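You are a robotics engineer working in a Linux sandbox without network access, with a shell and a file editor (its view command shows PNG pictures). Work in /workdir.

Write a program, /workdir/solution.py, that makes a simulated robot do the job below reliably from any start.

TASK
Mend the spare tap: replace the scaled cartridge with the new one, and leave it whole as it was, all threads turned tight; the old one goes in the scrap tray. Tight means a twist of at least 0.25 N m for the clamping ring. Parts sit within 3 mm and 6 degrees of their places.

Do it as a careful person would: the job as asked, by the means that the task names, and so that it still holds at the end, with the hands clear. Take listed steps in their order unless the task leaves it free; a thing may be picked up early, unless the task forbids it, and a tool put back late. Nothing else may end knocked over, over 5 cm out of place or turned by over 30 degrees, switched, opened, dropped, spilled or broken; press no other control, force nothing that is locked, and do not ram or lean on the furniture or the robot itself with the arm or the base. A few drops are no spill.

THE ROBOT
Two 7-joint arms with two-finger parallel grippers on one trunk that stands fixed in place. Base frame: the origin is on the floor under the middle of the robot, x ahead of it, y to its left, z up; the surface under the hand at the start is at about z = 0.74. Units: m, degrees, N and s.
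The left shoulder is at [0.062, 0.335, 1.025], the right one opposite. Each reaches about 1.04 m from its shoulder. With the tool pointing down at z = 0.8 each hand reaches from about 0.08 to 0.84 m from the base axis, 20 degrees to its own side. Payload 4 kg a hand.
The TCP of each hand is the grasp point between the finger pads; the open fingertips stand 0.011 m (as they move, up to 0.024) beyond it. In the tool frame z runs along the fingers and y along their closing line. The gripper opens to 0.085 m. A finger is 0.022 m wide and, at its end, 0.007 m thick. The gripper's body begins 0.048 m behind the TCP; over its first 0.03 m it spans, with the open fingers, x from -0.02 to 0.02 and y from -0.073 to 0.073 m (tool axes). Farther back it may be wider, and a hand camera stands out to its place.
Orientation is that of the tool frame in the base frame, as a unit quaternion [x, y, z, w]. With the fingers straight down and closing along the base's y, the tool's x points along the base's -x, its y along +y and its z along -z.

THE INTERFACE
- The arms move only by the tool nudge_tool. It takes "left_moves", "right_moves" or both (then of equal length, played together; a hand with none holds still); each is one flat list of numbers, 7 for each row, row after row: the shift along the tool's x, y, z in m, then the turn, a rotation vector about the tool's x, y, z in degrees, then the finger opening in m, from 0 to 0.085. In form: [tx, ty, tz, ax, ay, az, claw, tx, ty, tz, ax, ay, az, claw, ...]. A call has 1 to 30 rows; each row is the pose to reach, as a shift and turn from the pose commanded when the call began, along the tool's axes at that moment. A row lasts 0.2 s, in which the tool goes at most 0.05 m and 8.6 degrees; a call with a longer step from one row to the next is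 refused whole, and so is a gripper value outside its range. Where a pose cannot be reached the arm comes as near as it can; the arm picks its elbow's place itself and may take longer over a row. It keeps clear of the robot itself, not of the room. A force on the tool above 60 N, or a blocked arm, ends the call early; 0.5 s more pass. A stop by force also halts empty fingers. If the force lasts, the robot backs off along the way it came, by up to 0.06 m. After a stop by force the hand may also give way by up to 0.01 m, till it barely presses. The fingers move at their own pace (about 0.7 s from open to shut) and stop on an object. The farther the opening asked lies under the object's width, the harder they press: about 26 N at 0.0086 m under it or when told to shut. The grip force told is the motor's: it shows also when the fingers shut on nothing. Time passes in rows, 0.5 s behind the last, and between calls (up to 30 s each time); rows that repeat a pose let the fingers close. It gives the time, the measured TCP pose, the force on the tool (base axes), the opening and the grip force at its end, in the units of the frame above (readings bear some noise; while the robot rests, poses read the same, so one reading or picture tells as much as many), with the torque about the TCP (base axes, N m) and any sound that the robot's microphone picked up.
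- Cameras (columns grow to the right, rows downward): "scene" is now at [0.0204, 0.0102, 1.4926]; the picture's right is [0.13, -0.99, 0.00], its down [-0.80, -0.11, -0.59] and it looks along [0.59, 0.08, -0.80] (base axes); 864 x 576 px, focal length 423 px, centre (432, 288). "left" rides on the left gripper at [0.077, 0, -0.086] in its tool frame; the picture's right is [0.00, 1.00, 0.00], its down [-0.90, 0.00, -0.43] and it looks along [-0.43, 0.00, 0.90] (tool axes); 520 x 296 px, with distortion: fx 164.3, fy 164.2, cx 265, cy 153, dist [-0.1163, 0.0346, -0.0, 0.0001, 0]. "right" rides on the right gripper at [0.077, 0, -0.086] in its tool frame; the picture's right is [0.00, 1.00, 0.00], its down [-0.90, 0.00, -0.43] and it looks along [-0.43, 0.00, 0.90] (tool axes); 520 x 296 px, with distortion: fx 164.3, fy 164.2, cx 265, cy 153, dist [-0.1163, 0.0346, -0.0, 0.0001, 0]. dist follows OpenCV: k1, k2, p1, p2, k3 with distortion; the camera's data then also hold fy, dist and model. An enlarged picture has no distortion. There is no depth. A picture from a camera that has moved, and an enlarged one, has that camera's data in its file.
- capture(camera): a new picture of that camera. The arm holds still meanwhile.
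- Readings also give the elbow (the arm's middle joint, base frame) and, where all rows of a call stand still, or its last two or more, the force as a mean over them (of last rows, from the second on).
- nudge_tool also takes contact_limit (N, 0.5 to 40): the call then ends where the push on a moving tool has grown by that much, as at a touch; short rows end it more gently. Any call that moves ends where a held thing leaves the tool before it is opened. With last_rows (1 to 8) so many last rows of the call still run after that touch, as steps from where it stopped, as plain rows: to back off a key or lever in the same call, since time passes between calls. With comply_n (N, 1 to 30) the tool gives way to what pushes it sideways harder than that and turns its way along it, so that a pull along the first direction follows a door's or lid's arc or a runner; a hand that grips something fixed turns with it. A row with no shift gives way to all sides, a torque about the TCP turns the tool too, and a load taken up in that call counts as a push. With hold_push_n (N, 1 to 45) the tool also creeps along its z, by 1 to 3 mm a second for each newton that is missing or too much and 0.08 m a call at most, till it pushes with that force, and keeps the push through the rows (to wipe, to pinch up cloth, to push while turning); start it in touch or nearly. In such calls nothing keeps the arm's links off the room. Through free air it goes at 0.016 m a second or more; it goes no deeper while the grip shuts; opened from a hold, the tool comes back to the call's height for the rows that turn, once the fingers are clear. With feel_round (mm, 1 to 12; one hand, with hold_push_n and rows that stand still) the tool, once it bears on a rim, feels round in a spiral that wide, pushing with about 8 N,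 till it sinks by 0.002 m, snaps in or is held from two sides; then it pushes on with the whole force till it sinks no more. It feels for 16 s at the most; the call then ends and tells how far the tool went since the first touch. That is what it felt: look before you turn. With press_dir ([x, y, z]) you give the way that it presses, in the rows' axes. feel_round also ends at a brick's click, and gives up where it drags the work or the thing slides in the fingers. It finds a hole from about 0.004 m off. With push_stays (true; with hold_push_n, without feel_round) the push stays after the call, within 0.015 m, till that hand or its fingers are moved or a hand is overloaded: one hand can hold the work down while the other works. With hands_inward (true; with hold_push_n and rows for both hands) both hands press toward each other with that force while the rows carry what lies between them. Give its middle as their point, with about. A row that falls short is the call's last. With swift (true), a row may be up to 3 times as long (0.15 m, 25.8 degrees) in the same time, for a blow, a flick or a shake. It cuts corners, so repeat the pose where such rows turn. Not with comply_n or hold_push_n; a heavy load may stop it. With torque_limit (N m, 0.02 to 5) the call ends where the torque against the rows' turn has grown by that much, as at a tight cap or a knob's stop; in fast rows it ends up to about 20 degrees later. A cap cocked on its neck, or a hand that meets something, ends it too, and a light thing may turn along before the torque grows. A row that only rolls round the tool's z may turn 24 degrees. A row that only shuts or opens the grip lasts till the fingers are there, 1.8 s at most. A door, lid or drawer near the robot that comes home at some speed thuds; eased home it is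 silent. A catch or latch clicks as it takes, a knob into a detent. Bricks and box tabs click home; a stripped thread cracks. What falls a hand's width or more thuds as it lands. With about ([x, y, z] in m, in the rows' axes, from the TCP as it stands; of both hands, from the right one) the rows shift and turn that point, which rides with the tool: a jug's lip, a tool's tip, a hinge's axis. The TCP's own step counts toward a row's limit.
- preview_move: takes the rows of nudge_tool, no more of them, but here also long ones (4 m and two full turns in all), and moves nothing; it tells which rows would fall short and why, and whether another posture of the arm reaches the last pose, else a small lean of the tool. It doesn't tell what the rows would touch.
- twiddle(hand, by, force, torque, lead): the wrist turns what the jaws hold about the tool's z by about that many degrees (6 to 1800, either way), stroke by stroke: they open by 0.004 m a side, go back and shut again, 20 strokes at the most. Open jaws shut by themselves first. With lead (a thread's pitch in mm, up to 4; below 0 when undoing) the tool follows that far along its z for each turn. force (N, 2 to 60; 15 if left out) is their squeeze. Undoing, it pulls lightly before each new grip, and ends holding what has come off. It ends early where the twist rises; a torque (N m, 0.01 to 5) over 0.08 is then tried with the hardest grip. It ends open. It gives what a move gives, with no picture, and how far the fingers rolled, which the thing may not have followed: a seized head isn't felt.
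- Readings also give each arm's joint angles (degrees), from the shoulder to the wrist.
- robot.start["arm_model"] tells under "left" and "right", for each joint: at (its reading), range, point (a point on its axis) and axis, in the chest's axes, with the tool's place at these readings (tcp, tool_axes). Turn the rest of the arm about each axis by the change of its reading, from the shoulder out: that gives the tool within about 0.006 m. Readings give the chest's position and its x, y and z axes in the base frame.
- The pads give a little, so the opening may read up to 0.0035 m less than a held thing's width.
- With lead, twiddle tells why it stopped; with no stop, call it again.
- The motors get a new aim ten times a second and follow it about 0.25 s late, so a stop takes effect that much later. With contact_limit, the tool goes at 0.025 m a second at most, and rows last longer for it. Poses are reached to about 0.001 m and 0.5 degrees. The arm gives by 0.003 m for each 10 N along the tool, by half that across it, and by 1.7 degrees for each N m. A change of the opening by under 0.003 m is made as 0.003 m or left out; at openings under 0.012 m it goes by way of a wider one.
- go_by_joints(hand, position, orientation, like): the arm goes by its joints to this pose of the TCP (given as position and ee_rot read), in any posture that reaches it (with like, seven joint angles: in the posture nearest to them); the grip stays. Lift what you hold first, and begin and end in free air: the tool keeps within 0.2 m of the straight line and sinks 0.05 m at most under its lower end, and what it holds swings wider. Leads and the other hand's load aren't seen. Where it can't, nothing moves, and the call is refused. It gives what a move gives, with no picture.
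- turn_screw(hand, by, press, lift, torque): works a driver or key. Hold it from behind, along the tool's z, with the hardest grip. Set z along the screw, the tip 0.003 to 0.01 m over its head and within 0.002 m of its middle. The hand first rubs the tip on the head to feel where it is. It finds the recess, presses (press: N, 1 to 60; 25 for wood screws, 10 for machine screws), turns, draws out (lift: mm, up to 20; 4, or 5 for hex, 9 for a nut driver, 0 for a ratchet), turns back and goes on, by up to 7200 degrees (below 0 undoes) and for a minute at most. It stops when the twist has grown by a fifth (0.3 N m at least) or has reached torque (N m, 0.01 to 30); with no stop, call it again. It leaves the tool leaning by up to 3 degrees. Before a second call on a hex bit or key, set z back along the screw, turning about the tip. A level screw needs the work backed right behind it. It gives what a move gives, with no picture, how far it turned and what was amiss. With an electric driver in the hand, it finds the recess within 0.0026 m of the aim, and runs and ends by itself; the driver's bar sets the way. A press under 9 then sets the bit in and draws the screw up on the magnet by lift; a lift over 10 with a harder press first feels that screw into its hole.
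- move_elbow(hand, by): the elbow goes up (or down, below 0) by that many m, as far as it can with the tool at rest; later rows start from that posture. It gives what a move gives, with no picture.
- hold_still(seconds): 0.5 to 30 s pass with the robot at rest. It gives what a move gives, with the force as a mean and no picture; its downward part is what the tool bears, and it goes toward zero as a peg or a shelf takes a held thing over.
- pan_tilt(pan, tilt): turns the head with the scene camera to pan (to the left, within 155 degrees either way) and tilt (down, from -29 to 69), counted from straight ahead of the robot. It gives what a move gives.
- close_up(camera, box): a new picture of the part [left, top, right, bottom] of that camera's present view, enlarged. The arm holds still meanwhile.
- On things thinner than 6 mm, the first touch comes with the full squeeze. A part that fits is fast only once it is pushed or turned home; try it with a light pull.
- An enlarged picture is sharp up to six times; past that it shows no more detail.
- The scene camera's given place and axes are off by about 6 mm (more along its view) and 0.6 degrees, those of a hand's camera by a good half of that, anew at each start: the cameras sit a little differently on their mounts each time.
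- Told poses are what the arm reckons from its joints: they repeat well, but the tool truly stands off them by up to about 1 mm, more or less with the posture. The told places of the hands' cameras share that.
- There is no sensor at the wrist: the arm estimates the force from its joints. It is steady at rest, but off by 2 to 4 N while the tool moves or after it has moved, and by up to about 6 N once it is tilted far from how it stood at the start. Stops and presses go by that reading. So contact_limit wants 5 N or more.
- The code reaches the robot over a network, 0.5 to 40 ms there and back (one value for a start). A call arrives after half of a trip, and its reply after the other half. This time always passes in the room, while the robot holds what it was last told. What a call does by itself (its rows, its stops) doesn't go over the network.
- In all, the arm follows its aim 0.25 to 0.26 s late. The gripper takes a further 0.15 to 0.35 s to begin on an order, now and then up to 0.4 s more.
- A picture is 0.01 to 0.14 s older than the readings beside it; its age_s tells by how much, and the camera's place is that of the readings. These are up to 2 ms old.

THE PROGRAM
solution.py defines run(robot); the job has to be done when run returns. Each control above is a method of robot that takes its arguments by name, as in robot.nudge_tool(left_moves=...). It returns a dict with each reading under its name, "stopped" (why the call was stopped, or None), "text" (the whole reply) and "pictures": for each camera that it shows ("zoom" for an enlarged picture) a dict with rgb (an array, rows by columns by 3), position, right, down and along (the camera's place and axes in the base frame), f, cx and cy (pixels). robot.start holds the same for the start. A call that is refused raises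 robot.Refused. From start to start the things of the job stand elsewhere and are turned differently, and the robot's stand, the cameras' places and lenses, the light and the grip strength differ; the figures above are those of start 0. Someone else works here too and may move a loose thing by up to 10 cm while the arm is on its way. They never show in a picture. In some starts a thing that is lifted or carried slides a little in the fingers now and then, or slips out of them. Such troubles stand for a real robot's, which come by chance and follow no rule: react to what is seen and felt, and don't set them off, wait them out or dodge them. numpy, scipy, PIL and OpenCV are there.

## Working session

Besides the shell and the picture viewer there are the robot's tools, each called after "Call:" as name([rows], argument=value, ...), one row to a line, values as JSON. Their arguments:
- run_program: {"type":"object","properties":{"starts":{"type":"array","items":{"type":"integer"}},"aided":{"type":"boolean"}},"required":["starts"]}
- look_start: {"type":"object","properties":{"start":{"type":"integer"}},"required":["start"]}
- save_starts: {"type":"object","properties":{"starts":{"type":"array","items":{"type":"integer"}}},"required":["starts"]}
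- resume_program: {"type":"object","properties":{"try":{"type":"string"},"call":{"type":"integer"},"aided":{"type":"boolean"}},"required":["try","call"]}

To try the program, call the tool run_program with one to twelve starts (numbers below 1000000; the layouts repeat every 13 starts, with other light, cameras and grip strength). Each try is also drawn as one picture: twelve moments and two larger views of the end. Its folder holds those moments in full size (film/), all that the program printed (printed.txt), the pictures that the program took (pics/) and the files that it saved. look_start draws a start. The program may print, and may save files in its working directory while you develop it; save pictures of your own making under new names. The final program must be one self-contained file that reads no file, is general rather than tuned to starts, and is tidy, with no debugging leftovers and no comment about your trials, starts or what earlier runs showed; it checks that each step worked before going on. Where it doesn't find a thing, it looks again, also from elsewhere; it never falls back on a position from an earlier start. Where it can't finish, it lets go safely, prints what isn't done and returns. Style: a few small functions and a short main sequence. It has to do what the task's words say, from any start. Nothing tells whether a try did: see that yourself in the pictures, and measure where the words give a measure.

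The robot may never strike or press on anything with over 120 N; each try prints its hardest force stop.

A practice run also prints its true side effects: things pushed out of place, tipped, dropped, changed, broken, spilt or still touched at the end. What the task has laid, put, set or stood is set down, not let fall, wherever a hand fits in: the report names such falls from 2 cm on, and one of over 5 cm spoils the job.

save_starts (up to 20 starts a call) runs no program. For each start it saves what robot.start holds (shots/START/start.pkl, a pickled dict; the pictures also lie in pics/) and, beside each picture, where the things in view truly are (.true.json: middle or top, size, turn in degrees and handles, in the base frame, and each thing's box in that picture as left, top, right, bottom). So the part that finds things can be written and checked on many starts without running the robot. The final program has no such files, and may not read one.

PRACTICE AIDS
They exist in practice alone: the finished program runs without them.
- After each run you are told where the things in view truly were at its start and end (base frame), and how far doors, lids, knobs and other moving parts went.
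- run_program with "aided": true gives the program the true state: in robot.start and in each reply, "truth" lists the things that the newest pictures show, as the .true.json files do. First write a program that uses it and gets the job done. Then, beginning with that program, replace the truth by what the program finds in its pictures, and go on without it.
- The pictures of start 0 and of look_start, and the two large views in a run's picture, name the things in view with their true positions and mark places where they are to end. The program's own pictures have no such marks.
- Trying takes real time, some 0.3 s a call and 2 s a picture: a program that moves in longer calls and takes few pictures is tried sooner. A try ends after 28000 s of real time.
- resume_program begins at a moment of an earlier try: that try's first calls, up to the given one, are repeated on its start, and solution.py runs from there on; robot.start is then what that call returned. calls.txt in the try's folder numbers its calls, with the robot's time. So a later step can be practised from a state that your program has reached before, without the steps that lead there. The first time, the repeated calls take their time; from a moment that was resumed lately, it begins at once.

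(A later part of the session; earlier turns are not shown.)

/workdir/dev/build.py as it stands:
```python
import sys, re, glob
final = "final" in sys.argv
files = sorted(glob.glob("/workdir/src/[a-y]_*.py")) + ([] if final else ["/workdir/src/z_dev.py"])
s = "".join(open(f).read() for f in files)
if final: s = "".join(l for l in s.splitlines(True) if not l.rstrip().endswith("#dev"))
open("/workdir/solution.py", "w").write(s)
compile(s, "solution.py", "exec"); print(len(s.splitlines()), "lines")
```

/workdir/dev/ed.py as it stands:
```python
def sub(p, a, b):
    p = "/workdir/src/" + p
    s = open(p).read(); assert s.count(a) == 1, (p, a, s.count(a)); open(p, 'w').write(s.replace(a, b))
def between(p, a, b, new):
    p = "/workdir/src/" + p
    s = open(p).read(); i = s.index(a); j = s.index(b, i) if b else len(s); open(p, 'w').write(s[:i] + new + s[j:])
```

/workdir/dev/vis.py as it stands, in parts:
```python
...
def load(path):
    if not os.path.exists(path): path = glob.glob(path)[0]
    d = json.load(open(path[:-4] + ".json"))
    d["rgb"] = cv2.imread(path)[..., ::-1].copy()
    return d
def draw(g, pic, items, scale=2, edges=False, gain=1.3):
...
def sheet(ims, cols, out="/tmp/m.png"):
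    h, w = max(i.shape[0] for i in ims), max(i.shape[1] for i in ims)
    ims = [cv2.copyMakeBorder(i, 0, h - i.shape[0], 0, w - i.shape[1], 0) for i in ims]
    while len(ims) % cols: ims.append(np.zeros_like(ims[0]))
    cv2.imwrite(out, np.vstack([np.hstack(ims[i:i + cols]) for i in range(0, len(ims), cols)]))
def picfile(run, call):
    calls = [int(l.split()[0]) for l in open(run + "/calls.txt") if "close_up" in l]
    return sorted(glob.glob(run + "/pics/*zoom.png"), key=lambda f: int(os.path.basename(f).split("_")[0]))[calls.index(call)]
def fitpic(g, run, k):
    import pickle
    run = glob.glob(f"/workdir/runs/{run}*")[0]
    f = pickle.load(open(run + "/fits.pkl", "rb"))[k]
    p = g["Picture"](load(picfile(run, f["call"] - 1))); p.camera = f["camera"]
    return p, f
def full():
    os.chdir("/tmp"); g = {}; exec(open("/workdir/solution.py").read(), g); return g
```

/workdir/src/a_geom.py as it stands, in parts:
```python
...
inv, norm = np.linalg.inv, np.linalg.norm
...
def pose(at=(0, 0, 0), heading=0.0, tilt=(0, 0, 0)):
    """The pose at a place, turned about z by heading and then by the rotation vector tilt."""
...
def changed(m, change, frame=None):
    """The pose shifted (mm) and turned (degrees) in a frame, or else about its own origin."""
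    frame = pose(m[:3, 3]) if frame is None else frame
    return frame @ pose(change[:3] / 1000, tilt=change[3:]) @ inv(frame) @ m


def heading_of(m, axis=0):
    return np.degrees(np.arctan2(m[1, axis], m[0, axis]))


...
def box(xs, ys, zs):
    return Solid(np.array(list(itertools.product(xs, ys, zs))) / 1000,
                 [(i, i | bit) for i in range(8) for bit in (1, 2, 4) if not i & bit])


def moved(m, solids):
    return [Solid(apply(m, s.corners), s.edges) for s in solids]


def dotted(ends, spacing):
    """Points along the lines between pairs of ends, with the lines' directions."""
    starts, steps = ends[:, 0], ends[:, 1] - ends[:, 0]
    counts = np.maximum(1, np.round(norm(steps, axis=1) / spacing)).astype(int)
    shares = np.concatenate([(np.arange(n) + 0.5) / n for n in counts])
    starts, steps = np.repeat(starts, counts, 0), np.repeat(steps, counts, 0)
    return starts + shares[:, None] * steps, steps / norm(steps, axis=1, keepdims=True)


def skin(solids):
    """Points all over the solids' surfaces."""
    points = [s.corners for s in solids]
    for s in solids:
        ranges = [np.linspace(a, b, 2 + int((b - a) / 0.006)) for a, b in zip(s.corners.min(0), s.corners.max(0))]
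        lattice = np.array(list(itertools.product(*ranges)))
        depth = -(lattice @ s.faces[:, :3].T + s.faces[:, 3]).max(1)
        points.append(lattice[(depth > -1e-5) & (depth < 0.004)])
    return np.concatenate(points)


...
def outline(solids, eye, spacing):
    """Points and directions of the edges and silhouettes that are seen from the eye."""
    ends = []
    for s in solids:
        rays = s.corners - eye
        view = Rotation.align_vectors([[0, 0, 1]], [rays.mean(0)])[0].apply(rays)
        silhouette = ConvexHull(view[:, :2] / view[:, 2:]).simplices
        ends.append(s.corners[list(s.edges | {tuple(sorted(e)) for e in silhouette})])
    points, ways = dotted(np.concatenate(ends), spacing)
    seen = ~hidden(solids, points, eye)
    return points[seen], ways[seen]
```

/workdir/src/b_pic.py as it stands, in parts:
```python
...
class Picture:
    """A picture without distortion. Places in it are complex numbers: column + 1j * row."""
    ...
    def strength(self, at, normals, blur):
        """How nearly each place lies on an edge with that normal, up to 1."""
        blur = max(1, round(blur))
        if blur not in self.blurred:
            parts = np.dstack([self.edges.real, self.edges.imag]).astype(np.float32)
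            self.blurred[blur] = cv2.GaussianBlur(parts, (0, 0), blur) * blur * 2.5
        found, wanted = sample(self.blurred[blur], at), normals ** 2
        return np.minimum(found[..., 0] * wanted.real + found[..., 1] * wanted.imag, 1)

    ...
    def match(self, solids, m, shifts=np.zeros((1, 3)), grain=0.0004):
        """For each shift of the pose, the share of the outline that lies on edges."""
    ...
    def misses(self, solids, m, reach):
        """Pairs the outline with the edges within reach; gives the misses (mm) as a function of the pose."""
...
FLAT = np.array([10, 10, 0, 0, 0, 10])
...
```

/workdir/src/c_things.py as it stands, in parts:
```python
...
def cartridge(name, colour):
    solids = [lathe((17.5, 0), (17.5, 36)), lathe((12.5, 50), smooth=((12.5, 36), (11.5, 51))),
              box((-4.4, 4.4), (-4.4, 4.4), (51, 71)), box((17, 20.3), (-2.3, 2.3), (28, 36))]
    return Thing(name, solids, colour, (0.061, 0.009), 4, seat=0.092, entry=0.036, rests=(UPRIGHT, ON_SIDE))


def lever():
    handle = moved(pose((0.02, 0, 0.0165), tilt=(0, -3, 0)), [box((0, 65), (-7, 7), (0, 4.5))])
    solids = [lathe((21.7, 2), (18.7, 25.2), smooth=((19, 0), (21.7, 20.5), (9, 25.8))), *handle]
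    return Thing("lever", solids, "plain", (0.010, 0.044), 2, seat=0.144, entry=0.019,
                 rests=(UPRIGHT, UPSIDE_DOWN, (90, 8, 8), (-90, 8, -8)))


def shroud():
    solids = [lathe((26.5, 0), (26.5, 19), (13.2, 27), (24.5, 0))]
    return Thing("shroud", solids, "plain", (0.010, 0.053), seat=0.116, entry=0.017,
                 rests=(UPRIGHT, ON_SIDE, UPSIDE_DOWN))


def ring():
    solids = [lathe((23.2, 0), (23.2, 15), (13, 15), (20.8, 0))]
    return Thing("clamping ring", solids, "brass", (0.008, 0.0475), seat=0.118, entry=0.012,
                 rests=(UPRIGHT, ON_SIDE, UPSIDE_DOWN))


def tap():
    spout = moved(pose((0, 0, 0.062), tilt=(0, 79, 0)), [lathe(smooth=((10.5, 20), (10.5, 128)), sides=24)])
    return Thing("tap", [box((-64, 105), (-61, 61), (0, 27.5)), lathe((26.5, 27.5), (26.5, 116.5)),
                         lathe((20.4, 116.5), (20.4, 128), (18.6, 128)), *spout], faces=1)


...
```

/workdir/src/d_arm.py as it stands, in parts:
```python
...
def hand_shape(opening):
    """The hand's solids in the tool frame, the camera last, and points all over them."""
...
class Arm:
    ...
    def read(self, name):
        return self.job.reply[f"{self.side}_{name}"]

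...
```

```bash
cd /workdir && ls runs | tail -8; cut -c1-230 runs/018_start5/log.txt | head -90
```

```text
013_start10
014_start10
015_start10
016_start10
017_start0
018_start10
018_start12
018_start5
   0    0.0 STEP survey  real 0
   1    4.2    l p=[0.3599 0.3306 1.0847] h=-60.2 tilt=0.3 err=[-0.1  0.6 -0.3] F=[1.0, -3.1, 0.3] Tz=0.0 w=0.0853 wr=61 q56=-0,81  
   2    8.6    r p=[ 0.3603 -0.3303  1.085 ] h=60.1 tilt=0.1 err=[ 0.3 -0.3  0. ] F=[-0.2, -0.4, -0.6] Tz=0.03 w=0.0853 wr=-61 q56=-0,81  
   4    8.6 FIT 0 tap match=0.48 col=0.99 p=[0.6331 0.0608 0.748 ] h=-89.6 tilt=0.0 
   4    8.6 TRUTH new car [0.556, -0.203, 0.783] y-40.0 t0
   4    8.6 FIT 1 scrap tray match=0.59 col=0.99 p=[0.5988 0.2289 0.748 ] h=-89.1 tilt=0.0 TRUE [0.608, 0.23, 0.76] yaw -90.0 tilt 0 err=[-9.2 -1.1  0. ]
   4    8.6 STEP calibrate  real 13
   5   18.4    l p=[0.6336 0.0617 0.9789] h=-89.5 tilt=0.1 err=[0.5 0.9 0.9] F=[-0.9, -1.8, -1.9] Tz=-0.04 w=0.0 wr=53 q56=28,91  
   6   20.0    l p=[0.6338 0.0615 0.9787] h=-89.6 tilt=0.1 err=[0. 0. 0.] F=[0.3, -2.5, -1.4] Tz=-0.05 w=0.0 wr=60 q56=12,88 {'elbow': 1} ['left hand out of reach, approached as far as the arm can: row 1']
   7   20.0 FIT 2 tap match=0.45 col=0.69 p=[0.6462 0.061  0.748 ] h=-89.6 tilt=0.0 TRUE [0.643, 0.026, 0.812] yaw 0.0 tilt 0 err=[3.4 2.  0. ]
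   7   20.0 TRUTH new car [0.556, -0.203, 0.783] y-40.0 t0
   8   21.3    l p=[0.6458 0.061  0.9578] h=-89.6 tilt=0.2 err=[-0.4 -0.  -0.2] F=[0.5, -1.5, 0.0] Tz=-0.04 w=0.0 wr=60 q56=12,87  
   9   23.1    l p=[0.6461 0.0609 0.9419] h=-89.6 tilt=0.1 err=[-0.1 -0.1 18.9] F=[-0.7, -3.3, 1.8] Tz=-0.05 w=0.0 wr=60 q56=12,85 {'contact_limit': 6} ['stopped in row 7 (left hand): the force on the tool changed by as much as wa
   9   23.1 rise -0.0004 tcp z 0.9419
  10   24.6    l p=[0.6463 0.0614 0.9678] h=-89.4 tilt=0.4 err=[0.1 0.4 0.2] F=[-0.2, -0.8, 0.3] Tz=-0.11 w=0.0853 wr=60 q56=12,89  
  11   28.2    l p=[0.6462 0.0613 0.9678] h=90.6 tilt=0.5 err= F=[0.3, -1.8, -1.6] Tz=0.05 w=0.0853 wr=-102 q56=-34,92  
  12   29.9    l p=[0.6465 0.0615 0.9682] h=90.4 tilt=0.5 err=[0. 0. 0.] F=[0.4, -2.5, 0.3] Tz=0.1 w=0.0853 wr=-107 q56=-20,90 {'elbow': 1} ['left hand out of reach, approached as far as the arm can: row 1']
  13   30.7    l p=[0.6464 0.0604 0.9675] h=90.4 tilt=0.0 err=[ 0.2 -0.6 -0.1] F=[-0.4, -2.6, 0.4] Tz=0.06 w=0.0853 wr=-107 q56=-19,90  
  15   34.2    l p=[0.6459 0.0607 0.967 ] h=-89.7 tilt=0.4 err= F=[-1.1, -2.2, 0.4] Tz=-0.02 w=0.0853 wr=52 q56=34,92  
  16   35.6    l p=[0.646  0.0604 0.9673] h=-89.5 tilt=0.3 err=[0. 0. 0.] F=[-1.3, -2.3, 0.6] Tz=0.01 w=0.0853 wr=57 q56=20,90 {'elbow': 1} ['left hand out of reach, approached as far as the arm can: row 1']
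  17   36.4    l p=[0.646  0.0616 0.9675] h=-89.5 tilt=0.4 err=[-0.2  0.6 -0.1] F=[-1.4, -3.1, 0.8] Tz=-0.03 w=0.0853 wr=57 q56=20,90  
  19   37.2    l p=[0.646  0.0616 0.9675] h=-89.5 tilt=0.4 err= F=[-1.4, -3.2, 0.8] Tz=-0.02 w=0.0853 wr=57 q56=20,90  
  20   38.4    l p=[0.646  0.0608 0.9672] h=-89.5 tilt=0.2 err=[0. 0. 0.] F=[0.6, -2.4, 0.0] Tz=-0.03 w=0.0853 wr=61 q56=9,89 {'elbow': 1} ['left hand out of reach, approached as far as the arm can: row 1']
  21   39.3    l p=[0.646  0.0617 0.9273] h=-89.5 tilt=0.2 err=[-0.2  0.7 -0.3] F=[-0.3, -1.2, 2.3] Tz=-0.02 w=0.0853 wr=61 q56=9,82  
  22   39.3 calibration [ 1.4643 -0.2252  2.4729  0.1594  0.0503 -0.027 ] [0.5496 0.5574 0.596 ]
  22   39.3 FIT 3 tap match=0.55 col=1.00 p=[0.6425 0.0606 0.7501] h=-90.1 tilt=0.2 TRUE [0.643, 0.026, 0.812] yaw 0.0 tilt 0 err=[-0.5  1.8  2.2]
  22   39.3 TRUTH new car [0.556, -0.203, 0.783] y-40.0 t0
  22   39.3 FIT 4 tap match=0.56 col=1.00 p=[0.6459 0.0606 0.7501] h=-90.1 tilt=0.2 TRUE [0.643, 0.026, 0.812] yaw 0.0 tilt 0 err=[2.8 1.4 2. ]
  22   39.3 TRUTH new car [0.556, -0.203, 0.783] y-40.0 t0
  22   39.3 FIT 5 tap match=0.60 col=1.00 p=[0.6459 0.0605 0.7501] h=-90.1 tilt=0.2 TRUE [0.643, 0.026, 0.812] yaw 0.0 tilt 0 err=[2.8 1.3 2. ]
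  22   39.3 TRUTH new car [0.556, -0.203, 0.783] y-40.0 t0
  22   39.3 STEP lay_ready new cartridge real 44
  23   44.5    l p=[0.3615 0.3303 1.0878] h=-60.3 tilt=0.3 err=[1.5 0.3 2.8] F=[1.5, -1.9, -1.2] Tz=0.1 w=0.0853 wr=61 q56=0,82  
  24   47.6    r p=[ 0.5464 -0.2719  0.9694] h=74.7 tilt=0.2 err=[ 0.1  0.5 -0.2] F=[-0.6, -2.4, 0.9] Tz=-0.15 w=0.0853 wr=-57 q56=13,69  
  25   48.8    r p=[ 0.5461 -0.2721  0.9696] h=74.7 tilt=0.3 err=[0. 0. 0.] F=[-0.1, -1.5, -0.1] Tz=-0.16 w=0.0853 wr=-62 q56=8,68 {'elbow': 1} ['right hand out of reach, approached as far as the arm can: row 1']
  26   48.8 FIT 6 new cartridge match=0.40 col=0.78 p=[ 0.5533 -0.1978  0.7476] h=-13.4 tilt=0.0 TRUE [0.556, -0.203, 0.783] yaw -40.0 tilt 0 err=[-1.3  5.2  0.1]
  27   53.4    r p=[ 0.3603 -0.3295  1.0855] h=60.0 tilt=0.1 err=[0.3 0.5 0.5] F=[0.7, -0.2, -0.6] Tz=0.05 w=0.0853 wr=-60 q56=-0,81  
  28   59.2    l p=[ 0.579  -0.1237  0.8528] h=-106.8 tilt=0.1 err=[ 2.1  1.4 -0.3] F=[-1.0, -1.3, -0.2] Tz=-0.01 w=0.0853 wr=60 q56=16,82  
  29   59.2 FIT 7 new cartridge match=0.19 col=0.68 p=[ 0.5602 -0.1956  0.7476] h=2.1 tilt=0.0 TRUE [0.556, -0.203, 0.783] yaw -40.0 tilt 0 err=[5.7 7.4 0.1]
  30   61.9    l p=[ 0.581  -0.0881  0.9699] h=-104.1 tilt=0.2 err=[-0.6  0.2  0.3] F=[0.5, -2.4, 0.6] Tz=0.08 w=0.0853 wr=61 q56=15,95  
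  31   61.9 FIT 8 new cartridge match=0.53 col=0.76 p=[ 0.5587 -0.201   0.7476] h=-16.6 tilt=0.0 TRUE [0.556, -0.203, 0.783] yaw -40.0 tilt 0 err=[4.  2.  0.1]
  32   68.5    l p=[0.3602 0.3305 1.085 ] h=-60.1 tilt=0.1 err=[0.2 0.5 0. ] F=[-1.4, -3.0, 0.0] Tz=0.15 w=0.0853 wr=61 q56=-0,81  
  33   72.2    r p=[ 0.539  -0.276   0.8521] h=74.3 tilt=0.3 err=[-0.5 -0.8 -1. ] F=[-0.2, -1.3, 0.8] Tz=0.08 w=0.0853 wr=-59 q56=11,50  
  34   73.1    r p=[ 0.5389 -0.2763  0.8526] h=74.3 tilt=0.3 err=[0. 0. 0.] F=[-0.1, -1.4, 0.8] Tz=0.06 w=0.0853 wr=-59 q56=11,50 {'elbow': 1} ['right hand out of reach, approached as far as the arm can: row 1']
  35   73.1 FIT 9 new cartridge match=0.21 col=0.68 p=[ 0.5583 -0.1988  0.7476] h=7.3 tilt=0.0 TRUE [0.556, -0.203, 0.783] yaw -40.0 tilt 0 err=[3.7 4.2 0.1]
  36   76.4    r p=[ 0.5196 -0.4263  0.9693] h=56.3 tilt=0.2 err=[-0.6 -0.3 -0.3] F=[0.1, -0.8, -0.6] Tz=0.05 w=0.0853 wr=-64 q56=4,67  
  38   80.0    r p=[ 0.7281 -0.2381  0.9683] h=73.5 tilt=0.3 err=[ 1.  -0.5 -1.3] F=[-0.6, -2.9, -0.3] Tz=-0.05 w=0.0853 wr=-63 q56=10,98  
  40   84.5    r p=[ 0.3593 -0.3294  1.0853] h=59.7 tilt=0.4 err=[-0.7  0.6  0.3] F=[0.6, -0.9, 0.1] Tz=-0.18 w=0.0853 wr=-61 q56=-0,80  
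  41   89.2    l p=[ 0.4002 -0.0951  0.9693] h=-118.2 tilt=0.2 err=[ 1.2  0.  -0.3] F=[-1.8, -0.4, -1.8] Tz=-0.06 w=0.0853 wr=55 q56=17,75  
  42   90.4    l p=[ 0.4001 -0.0946  0.9693] h=-118.0 tilt=0.3 err=[0. 0. 0.] F=[-2.2, -0.9, -2.0] Tz=-0.02 w=0.0853 wr=60 q56=10,74 {'elbow': 1} ['left hand out of reach, approached as far as the arm can: row 1']
  44   93.8    l p=[0.5639 0.1134 0.9712] h=-90.5 tilt=0.2 err=[ 1.  -0.7  1.6] F=[0.2, -3.5, -1.3] Tz=-0.09 w=0.0853 wr=63 q56=6,74  
  45   93.8 FIT 10 new cartridge match=0.23 col=0.00 p=[0.6401 0.0668 0.8694] h=-88.3 tilt=17.4 TRUE [0.556, -0.203, 0.783] yaw -40.0 tilt 0 err=[ 81.2 263.9 118.6]
  46   98.0    l p=[0.3594 0.3295 1.0855] h=-59.7 tilt=0.3 err=[-0.6 -0.5  0.5] F=[2.0, -1.5, 0.5] Tz=0.21 w=0.0853 wr=60 q56=0,80  
  47  102.4    r p=[ 0.7213 -0.4265  0.9698] h=57.6 tilt=0.0 err=[-0.1  0.3  0.2] F=[-0.8, -1.6, 0.0] Tz=-0.23 w=0.0853 wr=-65 q56=4,96  
  49  107.0    r p=[ 0.3169 -0.4229  0.9693] h=53.6 tilt=0.1 err=[-0.6  1.3 -0.3] F=[0.9, -2.1, -0.7] Tz=-0.07 w=0.0853 wr=-74 q56=0,58  
  51  109.8    r p=[ 0.3608 -0.3297  1.085 ] h=60.0 tilt=0.3 err=[0.8 0.3 0. ] F=[-0.7, -2.0, 0.5] Tz=-0.07 w=0.0853 wr=-60 q56=0,81  
  52  114.5    l p=[0.7031 0.1287 0.9689] h=-82.6 tilt=0.2 err=[ 0.3 -0.4 -0.7] F=[0.2, -3.2, 0.2] Tz=0.08 w=0.0853 wr=64 q56=4,97  
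  53  114.5 FIT 11 new cartridge match=0.31 col=0.00 p=[0.6466 0.0613 0.8756] h=-98.5 tilt=14.3 TRUE [0.556, -0.203, 0.783] yaw -40.0 tilt 0 err=[ 95.  263.  125.5]
  54  118.8    l p=[0.3802 0.1126 0.9687] h=-103.9 tilt=0.2 err=[-0.9  0.8 -0.9] F=[-0.1, -1.3, 0.9] Tz=-0.01 w=0.0853 wr=65 q56=5,61  
  56  122.2    l p=[0.5377 0.3092 0.9689] h=-70.7 tilt=0.5 err=[ 0.6 -0.5 -0.7] F=[-0.1, -2.4, 0.5] Tz=-0.08 w=0.0853 wr=69 q56=-0,68  
  58  125.0    l p=[0.734  0.3083 0.97  ] h=-67.2 tilt=0.2 err=[0.9 0.  0.4] F=[-2.1, -0.9, -0.5] Tz=-0.06 w=0.0853 wr=66 q56=-1,97  
  60  129.5    l p=[0.3443 0.3133 0.9703] h=-76.9 tilt=0.2 err=[-1.1  1.2  0.7] F=[0.0, -2.1, -1.8] Tz=0.05 w=0.0853 wr=74 q56=0,58  
  62  132.7    l p=[0.513  0.4941 0.9692] h=-48.0 tilt=0.6 err=[ 1.5 -0.3 -0.4] F=[0.3, -2.3, -0.3] Tz=0.04 w=0.0853 wr=72 q56=-4,68  
  64  135.6    l p=[0.7118 0.4959 0.971 ] h=-50.9 tilt=0.2 err=[-0.7 -0.8  1.4] F=[-1.1, -1.0, 0.3] Tz=-0.06 w=0.0853 wr=67 q56=-8,97  
  66  140.2    l p=[0.3044 0.4911 0.9684] h=-40.7 tilt=0.2 err=[-0.1  3.9 -1.2] F=[0.7, -4.5, -1.5] Tz=0.07 w=0.0853 wr=76 q56=-1,58  
  68  143.4    l p=[0.3598 0.3294 1.0855] h=-59.9 tilt=0.1 err=[-0.2 -0.6  0.5] F=[-0.9, -0.2, 0.7] Tz=0.05 w=0.0853 wr=60 q56=-0,81  
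  68  143.4 END real 131
```

```bash
cd /workdir/dev && cat > t8.py <<'E'
from vis import *
g = full()
ims=[]
for k in (7, 9):
    p, f = fitpic(g, "018_start5", k)
    c = g["cartridge"]("n", "blue")
    ims.append(draw(g, p, [], 2, edges=True))
    best = g["fit"](p, c.solids, [g["pose"]((0.556, -0.203, 0.748), h) for h in range(0, 360, 12)], 0.012, g["FLAT"])
    print(k, best[0], best[1][:3, 3], g["heading_of"](best[1]))
    b2 = g["fit"](p, c.solids, [best[1]], 0.003, g["UNEVEN"])
    print(k, b2[0], b2[1][:3, 3], g["heading_of"](b2[1]), g["tilt_of"](b2[1]))
    ims.append(draw(g, p, [(c.solids, best[1])], 2))
sheet(ims, 2)
E
OMP_NUM_THREADS=1 python3 t8.py
```

```text
7 0.23872527561912962 [ 0.5602 -0.1957  0.748 ] -18.943976615174986
7 0.22022834923490697 [ 0.558  -0.1959  0.7483] -20.54469390824425 1.696484989927812
9 0.22833429042048506 [ 0.5548 -0.198   0.748 ] -55.763568078052465
9 0.6073778349249512 [ 0.5538 -0.1978  0.7493] -46.27942418398981 0.24858216614574255
```

View /tmp/m.png

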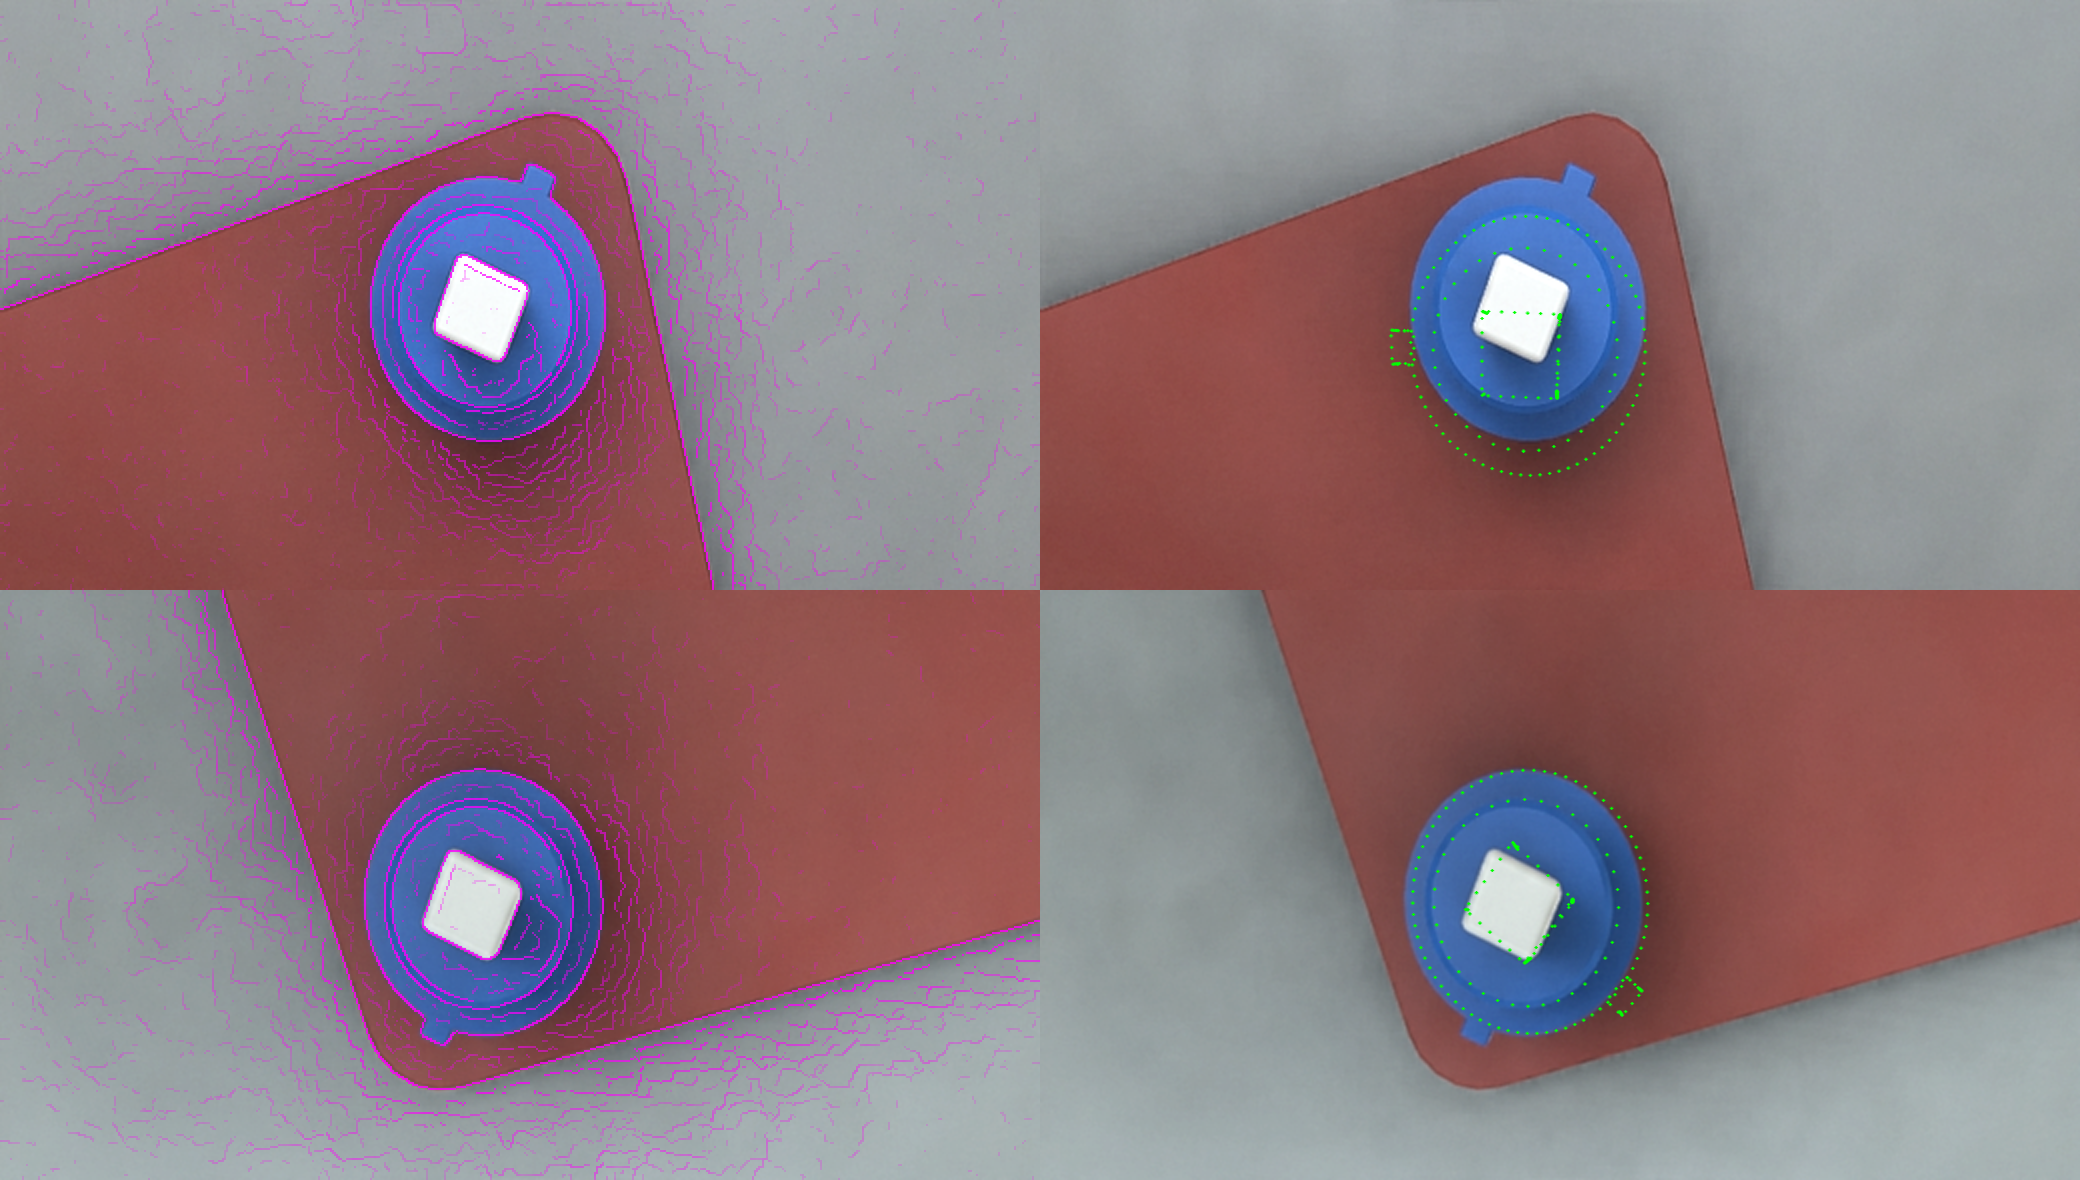

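```bash
cd /workdir/dev && cat dims.py t7.py; python3 - <<'E'
import json
d=json.load(open([f for f in __import__('glob').glob('/workdir/shots/0/pics/*scene.true.json')][0]))
for t in (d if isinstance(d,list) else d.get('things',d)): print(t)
E
```

```text
from vis import *
g = full(); globals().update({k: v for k, v in g.items() if not k.startswith("__")})
def tune(make, d, views, spread, steps=(1.0, 0.5, 0.25), rounds=2, free=None):
    """views: [picture, pose, extra solids]; coordinate descent on the mean match"""
    d = dict(d)
    def score(d, grain):
        s = make(**d); return np.mean([p.match(s + e, m, grain=grain)[0] for p, m, e in views])
    for step in steps:
        for _ in range(rounds):
            for v in views:
                p, m, e = v; x = adjust([p], make(**d) + e, lambda y: [changed(m, y * spread)], 6, 0.002 * step + 0.0005); v[1] = changed(m, x * spread)
            grain = 0.0006 * step
            best = score(d, grain)
            for k in free or list(d):
                for sign in (1, -1):
                    while (s := score({**d, k: d[k] + sign * step}, grain)) > best + 1e-4:
                        best, d[k] = s, d[k] + sign * step
        print(step, round(best, 3), d, flush=True)
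    for p, m, e in views: print(m[:3, 3], round(heading_of(m), 1), round(tilt_of(m), 1), p.match(make(**d) + e, m).round(2))
    return d
from dims import *
import pickle
T = dict(tap=tap(), lever=lever(), shroud=shroud(), ring=ring(), old=cartridge("scaled cartridge", "plain"), new=cartridge("new cartridge", "blue"))
N = {t.name: t for t in T.values()}
def shape(f, skip=()): return [s for i, s in enumerate(N["tap"].solids) if i not in skip] + [s for n, m in f["fitted"].items() if n not in skip for s in moved(m, N[n].solids)]
def pic(run, f, side):
    p = Picture(load(picfile(run, f["call"] - 1))); h = f["hands"][side]
    if abs(h[0][2, 3] - p.camera[2, 3] + 0.086) < 0.006: p.screens = moved(h[0], hand_shape(round(h[1], 3))[0][:-2])
    return p
def solve(run, fs, side, label, z, skip=()):
    ps = [pic(run, f, side) for f in fs]; shapes = [shape(f, skip) for f in fs]
    m0 = fs[-1]["pose"].copy(); m0 = pose((*m0[:2, 3], z), heading_of(m0))
    def error(x): return changed(np.eye(4), x[:6] * (2, 2, 3, .3, .3, .3))
    def poses(x): return [p.camera @ inv(error(x)) @ inv(p.camera) @ changed(m0, x[6:] @ np.diag(FLAT)[FLAT > 0]) for p in ps]
    x = np.zeros(9)
    for within in np.geomspace(0.007, 0.0007, 8):
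        ms = [p.misses(s, m, within) for p, s, m in zip(ps, shapes, poses(x))]
        x = least_squares(lambda y: np.concatenate([f(m) for f, m in zip(ms, poses(y))] + [y]), x, method="lm", max_nfev=30).x
    print(label, (x[:6] * (2, 2, 3, .3, .3, .3)).round(2), changed(m0, x[6:] @ np.diag(FLAT)[FLAT > 0])[:3, 3], np.array([p.match(s, m)[0] for p, s, m in zip(ps, shapes, poses(x))]).round(2))
for name, side, z in (("018_start10", 0, 0.7472), ("018_start12", 1, 0.7474)):
    run = "/workdir/runs/" + name; F = pickle.load(open(run + "/fits.pkl", "rb"))
    taps = [f for f in F if f["name"] == "tap" and not any(h[2] for h in f["hands"])]
    print(name)
    solve(run, taps[2:5], side, "calib", z)
    solve(run, taps[2:5], side, "calib no granite", z, (0,))
    solve(run, taps[2:5], side, "calib no spout", z, (3,))
    solve(run, taps[6:13], side, "late", z)
    solve(run, taps[6:13], side, "late no granite", z, (0,))
{'name': 'new cartridge', 'centre': [0.471, -0.118, 0.757], 'size': [0.035, 0.038, 0.071], 'yaw': 95.0, 'tilt': 90, 'foot_top_z': [0.737, 0.778], 'box': [515, 317, 534, 354]}
{'name': 'domed shroud', 'centre': [0.643, 0.06, 0.878], 'size': [0.053, 0.053, 0.027], 'yaw': 0.0, 'tilt': 0, 'foot_top_z': [0.864, 0.891], 'box': [433, 217, 460, 238]}
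{'name': 'mixer lever', 'centre': [0.643, 0.027, 0.905], 'size': [0.044, 0.11, 0.026], 'yaw': 0.0, 'tilt': 0, 'foot_top_z': [0.892, 0.918], 'box': [436, 202, 492, 226]}
{'name': 'tap scrap', 'top': [0.608, 0.23, 0.752], 'size': [0.094, 0.114], 'yaw': -90.0}
```

```bash
cd /workdir/dev && python3 - <<'E'
from ed import *
between("a_geom.py", "def dotted(", "def skin(", '''def dotted(ends, eye, spacing):
    """Points along the lines between pairs of ends, evenly as the eye sees them, and the lines' directions."""
    starts, steps = ends[:, 0], ends[:, 1] - ends[:, 0]
    lengths = norm(np.cross(steps, starts - eye), axis=1) / norm(starts - eye, axis=1)
    counts = np.maximum(1, np.round(lengths / spacing)).astype(int)
    shares = np.concatenate([(np.arange(n) + 0.5) / n for n in counts])
    starts, steps = np.repeat(starts, counts, 0), np.repeat(steps, counts, 0)
    return starts + shares[:, None] * steps, steps / norm(steps, axis=1, keepdims=True)


''')
sub("a_geom.py", "dotted(np.concatenate(ends), spacing)", "dotted(np.concatenate(ends), eye, spacing)")
E
python3 build.py; OMP_NUM_THREADS=1 python3 t8.py
python3 - <<'E'
from ed import *
sub("b_pic.py", """            parts = np.dstack([self.edges.real, self.edges.imag]).astype(np.float32)
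""", """            edges = self.edges * abs(self.edges) if blur > 2 else self.edges
            parts = np.dstack([edges.real, edges.imag]).astype(np.float32)
""")
E
python3 build.py; OMP_NUM_THREADS=1 python3 t8.py
```

```text
1234 lines
7 0.6682410584985353 [ 0.5587 -0.2004  0.748 ] -129.9996427312275
7 0.7754210013032797 [ 0.5588 -0.2005  0.7465] -129.89893423131056 0.19187573165876534
9 0.7406346177747241 [ 0.5538 -0.1978  0.748 ] -130.59282317697586
9 0.807521921034993 [ 0.5536 -0.1977  0.7493] -130.02624015159216 0.4360917598047418
1235 lines
7 0.6682410584985353 [ 0.5587 -0.2004  0.748 ] -129.9996427312275
7 0.7754210013032797 [ 0.5588 -0.2005  0.7465] -129.89893423131056 0.19187573165876534
9 0.7406346177747241 [ 0.5538 -0.1978  0.748 ] -130.59282317697586
9 0.807521921034993 [ 0.5536 -0.1977  0.7493] -130.02624015159216 0.4360917598047418
```

```bash
cd /workdir/dev && cat > t9.py <<'E'
from dims import *
import pickle
T = dict(tap=tap(), lever=lever(), shroud=shroud(), ring=ring(), old=cartridge("scaled cartridge", "plain"), new=cartridge("new cartridge", "blue"))
N = {t.name: t for t in T.values()}
def shape(f, skip=()): return [s for i, s in enumerate(N["tap"].solids) if i not in skip] + [s for n, m in f["fitted"].items() if n not in skip for s in moved(m, N[n].solids)]
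def pic(run, f, side):
    p = Picture(load(picfile(run, f["call"] - 1))); h = f["hands"][side]
    if abs(h[0][2, 3] - p.camera[2, 3] + 0.086) < 0.006: p.screens = moved(h[0], hand_shape(round(h[1], 3))[0][:-2])
    return p
def solve(run, fs, side, label, z, skip=()):
    ps = [pic(run, f, side) for f in fs]; shapes = [shape(f, skip) for f in fs]
    m0 = fs[-1]["pose"].copy(); m0 = pose((*m0[:2, 3], z), heading_of(m0))
    def error(x): return changed(np.eye(4), x[:6] * (2, 2, 3, .3, .3, .3))
    def poses(x): return [p.camera @ inv(error(x)) @ inv(p.camera) @ changed(m0, x[6:] @ np.diag(FLAT)[FLAT > 0]) for p in ps]
    x = np.zeros(9)
    for within in np.geomspace(0.007, 0.0007, 8):
        ms = [p.misses(s, m, within) for p, s, m in zip(ps, shapes, poses(x))]
        x = least_squares(lambda y: np.concatenate([f(m) for f, m in zip(ms, poses(y))] + [y]), x, method="lm", max_nfev=30).x
    print(label, (x[:6] * (2, 2, 3, .3, .3, .3)).round(2), changed(m0, x[6:] @ np.diag(FLAT)[FLAT > 0])[:3, 3], np.array([p.match(s, m)[0] for p, s, m in zip(ps, shapes, poses(x))]).round(2))
    return ps, poses(x)
ims = []
for name, side, z in (("018_start10", 0, 0.7477), ("018_start12", 1, 0.7479), ("017_start0", 0, 0.7478)):
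    run = "/workdir/runs/" + name; F = pickle.load(open(run + "/fits.pkl", "rb"))
    taps = [f for f in F if f["name"] == "tap" and not any(h[2] for h in f["hands"])]
    print(name, taps[2]["truth"])
    ps, ms = solve(run, taps[2:5], side, "calib", z)
    ps, ms = solve(run, taps[2:5], side, "calib no granite", z, (0,))
    ims += [draw(g, p, [(shape(taps[2]), m)], 1.25) for p, m in zip(ps, ms)]
    solve(run, taps[6:13], side, "late", z)
    solve(run, taps[6:13], side, "late no granite", z, (0,))
sheet(ims, 3)
E
OMP_NUM_THREADS=1 python3 t9.py
```

```text
018_start10 {'name': 'spare tap', 'centre': [0.593, 0.076, 0.812], 'size': [0.124, 0.197, 0.128], 'yaw': 0.0, 'tilt': 0, 'foot_top_z': [0.748, 0.876]}
calib [ 1.43 -0.16  3.93  0.24  0.05 -0.02] [0.5933 0.1091 0.7477] [0.54 0.58 0.59]
calib no granite [ 1.5  -0.13  3.13  0.25  0.01 -0.05] [0.5933 0.109  0.7477] [0.48 0.59 0.61]
late [ 1.44  0.59  3.15  0.42 -0.09 -0.09] [0.5937 0.1091 0.7477] [0.55 0.58 0.7  0.69 0.69 0.7  0.64]
late no granite [ 1.59 -1.05  2.72 -0.17  0.06 -0.03] [0.5931 0.1091 0.7477] [0.45 0.56 0.64 0.62 0.61 0.64 0.62]
018_start12 {'name': 'spare tap', 'centre': [0.693, -0.123, 0.812], 'size': [0.124, 0.197, 0.128], 'yaw': 0.0, 'tilt': 0, 'foot_top_z': [0.748, 0.876]}
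calib [ 1.55 -2.02  4.49  0.12 -0.29 -0.19] [ 0.6937 -0.0894  0.7479] [0.59 0.58 0.63]
calib no granite [ 1.35 -1.93  3.69  0.15 -0.23 -0.16] [ 0.6936 -0.0894  0.7479] [0.57 0.56 0.62]
late [ 1.3  -2.19  4.21 -0.01 -0.27 -0.23] [ 0.6937 -0.0896  0.7479] [0.59 0.61 0.64 0.66 0.66 0.66 0.63]
late no granite [ 1.37 -2.95  3.41 -0.31 -0.32 -0.23] [ 0.6936 -0.0897  0.7479] [0.53 0.55 0.6  0.63 0.61 0.62 0.61]
017_start0 {'name': 'spare tap', 'centre': [0.643, 0.026, 0.812], 'size': [0.124, 0.197, 0.128], 'yaw': 0.0, 'tilt': 0, 'foot_top_z': [0.748, 0.876]}
calib [ 0.06  0.7  -2.76  0.45 -0.24 -0.12] [0.6456 0.0576 0.7478] [0.62 0.62 0.62]
calib no granite [ 0.04  0.7  -2.88  0.17 -0.06 -0.03] [0.6453 0.0583 0.7478] [0.6 0.6 0.6]
late [ 2.14  3.   -3.11  0.5  -0.08 -0.1 ] [0.6418 0.0606 0.7478] [0.5  0.57 0.6  0.59 0.62 0.63 0.57]
late no granite [ 2.87  0.43 -2.92 -0.41 -0.49 -0.34] [0.6424 0.0607 0.7478] [0.44 0.58 0.56 0.55 0.57 0.58 0.57]
```

View /tmp/m.png

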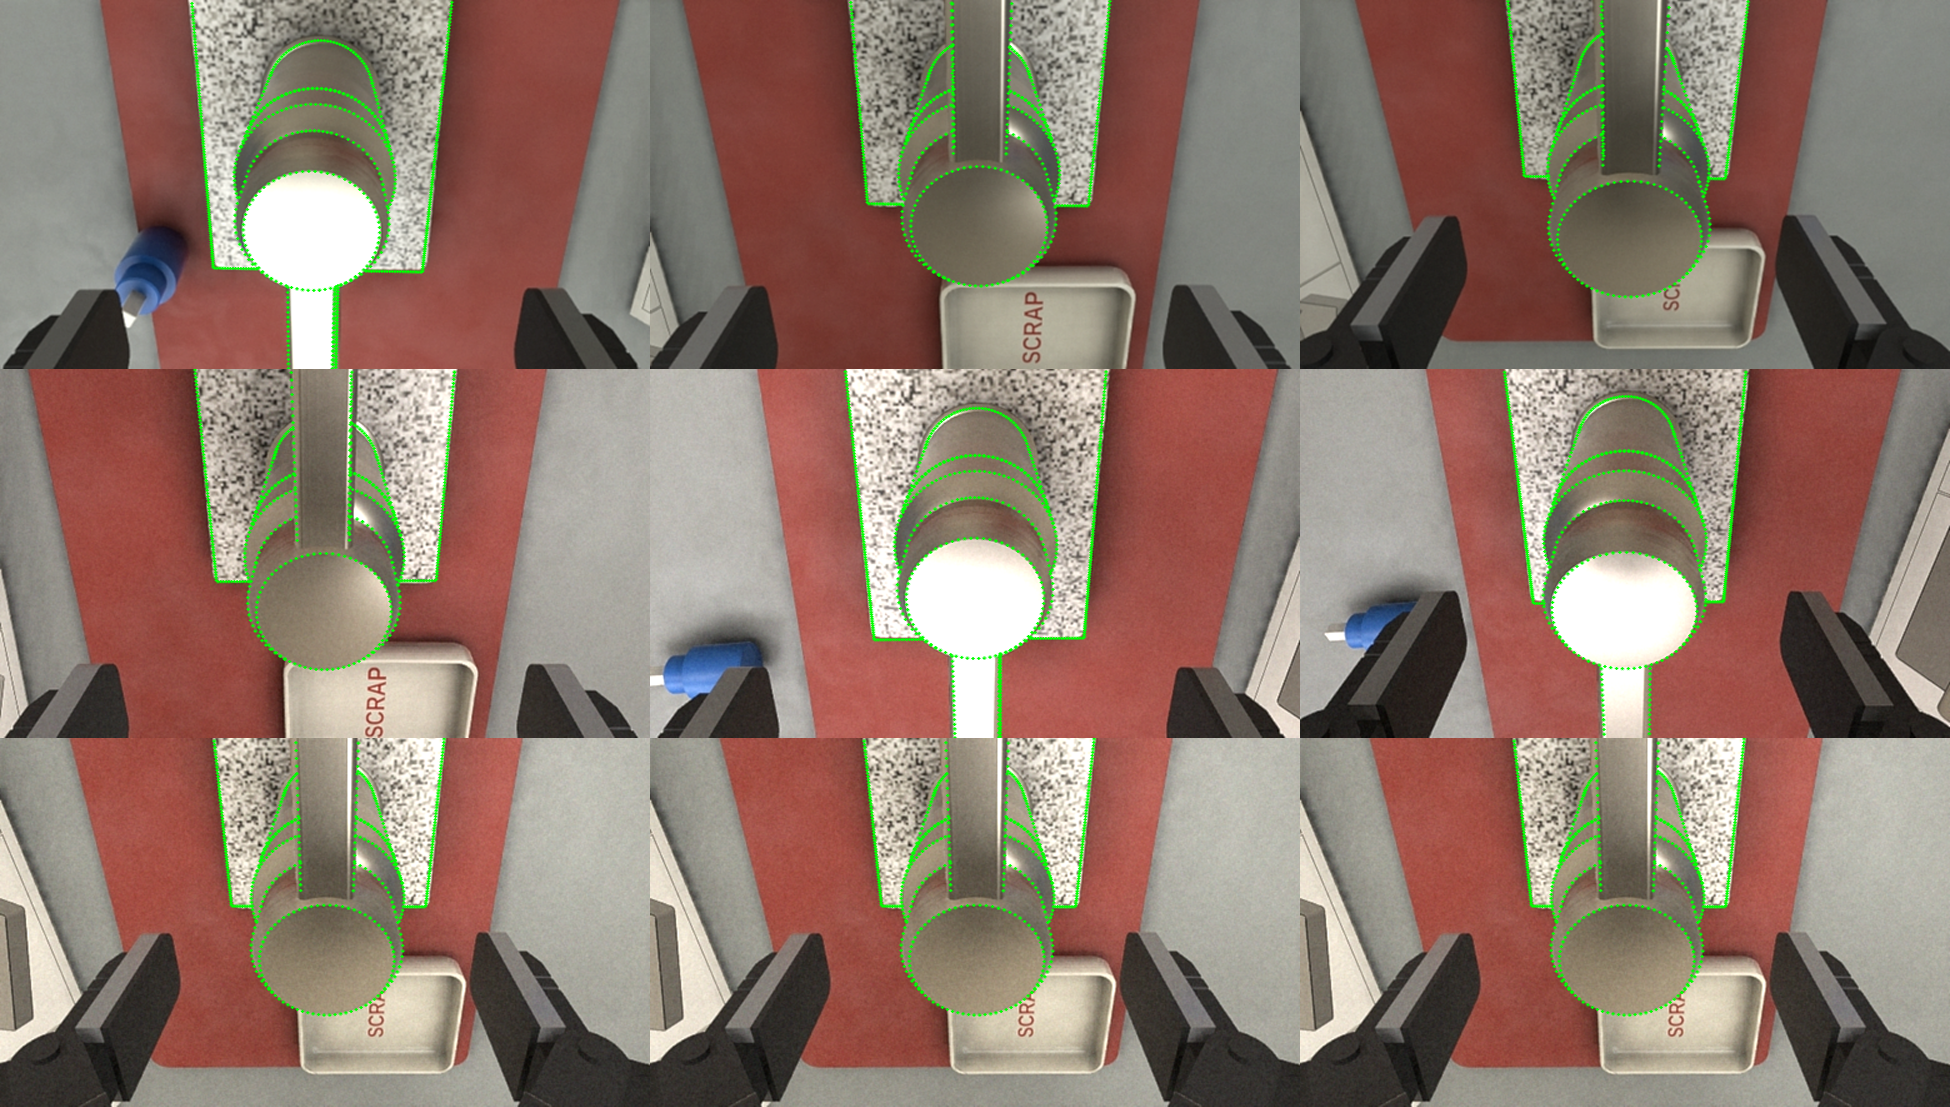

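```bash
cd /workdir/dev && cat > t10.py <<'E'
exec(open("t9.py").read().split("ims = []")[0])
data = []
for name, side, z in (("018_start10", 0, 0.7477), ("018_start12", 1, 0.7479), ("018_start5", 0, 0.7481)):
    run = "/workdir/runs/" + name; F = pickle.load(open(run + "/fits.pkl", "rb"))
    taps = [f for f in F if f["name"] == "tap" and not any(h[2] for h in f["hands"])]
    data.append((run, taps, side, z))
for b in ((-64, 61, 27.5), (-65, 62, 27.5), (-65, 62, 26), (-65, 62, 25), (-64.7, 61.7, 27)):
    N["tap"].solids[0] = box((b[0], 105), (-b[1], b[1]), (0, b[2])); print(b)
    for run, taps, side, z in data:
        solve(run, taps[2:5], side, "  calib", z)
        if len(taps) > 12: solve(run, taps[6:13], side, "   late", z)
E
OMP_NUM_THREADS=1 python3 t10.py
```

```text
(-64, 61, 27.5)
  calib [ 1.43 -0.16  3.93  0.24  0.05 -0.02] [0.5933 0.1091 0.7477] [0.54 0.58 0.59]
   late [ 1.44  0.59  3.15  0.42 -0.09 -0.09] [0.5937 0.1091 0.7477] [0.55 0.58 0.7  0.69 0.69 0.7  0.64]
  calib [ 1.55 -2.02  4.49  0.12 -0.29 -0.19] [ 0.6937 -0.0894  0.7479] [0.59 0.58 0.63]
   late [ 1.3  -2.19  4.21 -0.01 -0.27 -0.23] [ 0.6937 -0.0896  0.7479] [0.59 0.61 0.64 0.66 0.66 0.66 0.63]
  calib [ 1.43 -0.16  2.26  0.11  0.05 -0.03] [0.6442 0.0606 0.7481] [0.56 0.61 0.63]
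(-65, 62, 27.5)
  calib [ 1.49 -0.41  2.21  0.14  0.03 -0.03] [0.5933 0.1091 0.7477] [0.55 0.6  0.6 ]
   late [ 1.25  0.01  1.84  0.23 -0.01 -0.05] [0.5936 0.1089 0.7477] [0.55 0.59 0.7  0.7  0.68 0.71 0.65]
  calib [ 1.64 -2.36  2.68 -0.01 -0.31 -0.2 ] [ 0.6937 -0.0894  0.7479] [0.58 0.58 0.64]
   late [ 1.41 -2.4   2.44 -0.08 -0.31 -0.24] [ 0.6937 -0.0895  0.7479] [0.6  0.62 0.65 0.67 0.66 0.67 0.64]
  calib [ 1.44 -0.46  0.4  -0.02  0.06 -0.02] [0.6442 0.0606 0.7481] [0.56 0.59 0.62]
(-65, 62, 26)
  calib [ 1.53  0.16  2.88  0.37  0.02 -0.04] [0.5933 0.1091 0.7477] [0.57 0.62 0.63]
   late [ 1.13  0.58  2.47  0.46 -0.02 -0.04] [0.5938 0.1088 0.7477] [0.58 0.61 0.7  0.7  0.69 0.71 0.67]
  calib [ 1.63 -1.81  3.32  0.2  -0.31 -0.2 ] [ 0.6937 -0.0894  0.7479] [0.61 0.61 0.66]
   late [ 1.39 -1.64  3.07  0.23 -0.29 -0.24] [ 0.6937 -0.0894  0.7479] [0.6  0.64 0.65 0.66 0.66 0.67 0.65]
  calib [ 1.38  0.06  1.11  0.18  0.07 -0.01] [0.6442 0.0606 0.7481] [0.58 0.62 0.65]
(-65, 62, 25)
  calib [ 1.5   0.53  3.34  0.51  0.03 -0.03] [0.5933 0.1091 0.7477] [0.57 0.62 0.63]
   late [ 0.98  1.    2.94  0.64 -0.01 -0.03] [0.5939 0.1088 0.7477] [0.59 0.61 0.69 0.69 0.69 0.7  0.67]
  calib [ 1.61 -1.2   3.68  0.43 -0.3  -0.2 ] [ 0.6937 -0.0895  0.7479] [0.62 0.62 0.66]
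   late [ 1.38 -1.    3.38  0.5  -0.28 -0.24] [ 0.6937 -0.0893  0.7479] [0.59 0.63 0.65 0.65 0.65 0.66 0.65]
  calib [ 1.38  0.46  1.56  0.34  0.07 -0.01] [0.6442 0.0606 0.7481] [0.58 0.63 0.65]
(-64.7, 61.7, 27)
  calib [ 1.5  -0.17  3.04  0.23  0.02 -0.03] [0.5933 0.1091 0.7477] [0.57 0.61 0.63]
   late [ 1.27  0.38  2.47  0.37 -0.04 -0.06] [0.5937 0.1089 0.7477] [0.57 0.61 0.71 0.7  0.69 0.71 0.67]
  calib [ 1.62 -2.09  3.44  0.09 -0.31 -0.2 ] [ 0.6937 -0.0894  0.7479] [0.61 0.61 0.67]
   late [ 1.39 -2.1   3.2   0.03 -0.3  -0.25] [ 0.6937 -0.0895  0.7479] [0.61 0.64 0.65 0.67 0.66 0.67 0.66]
  calib [ 1.38 -0.2   1.22  0.08  0.07 -0.01] [0.6442 0.0606 0.7481] [0.58 0.62 0.65]
```

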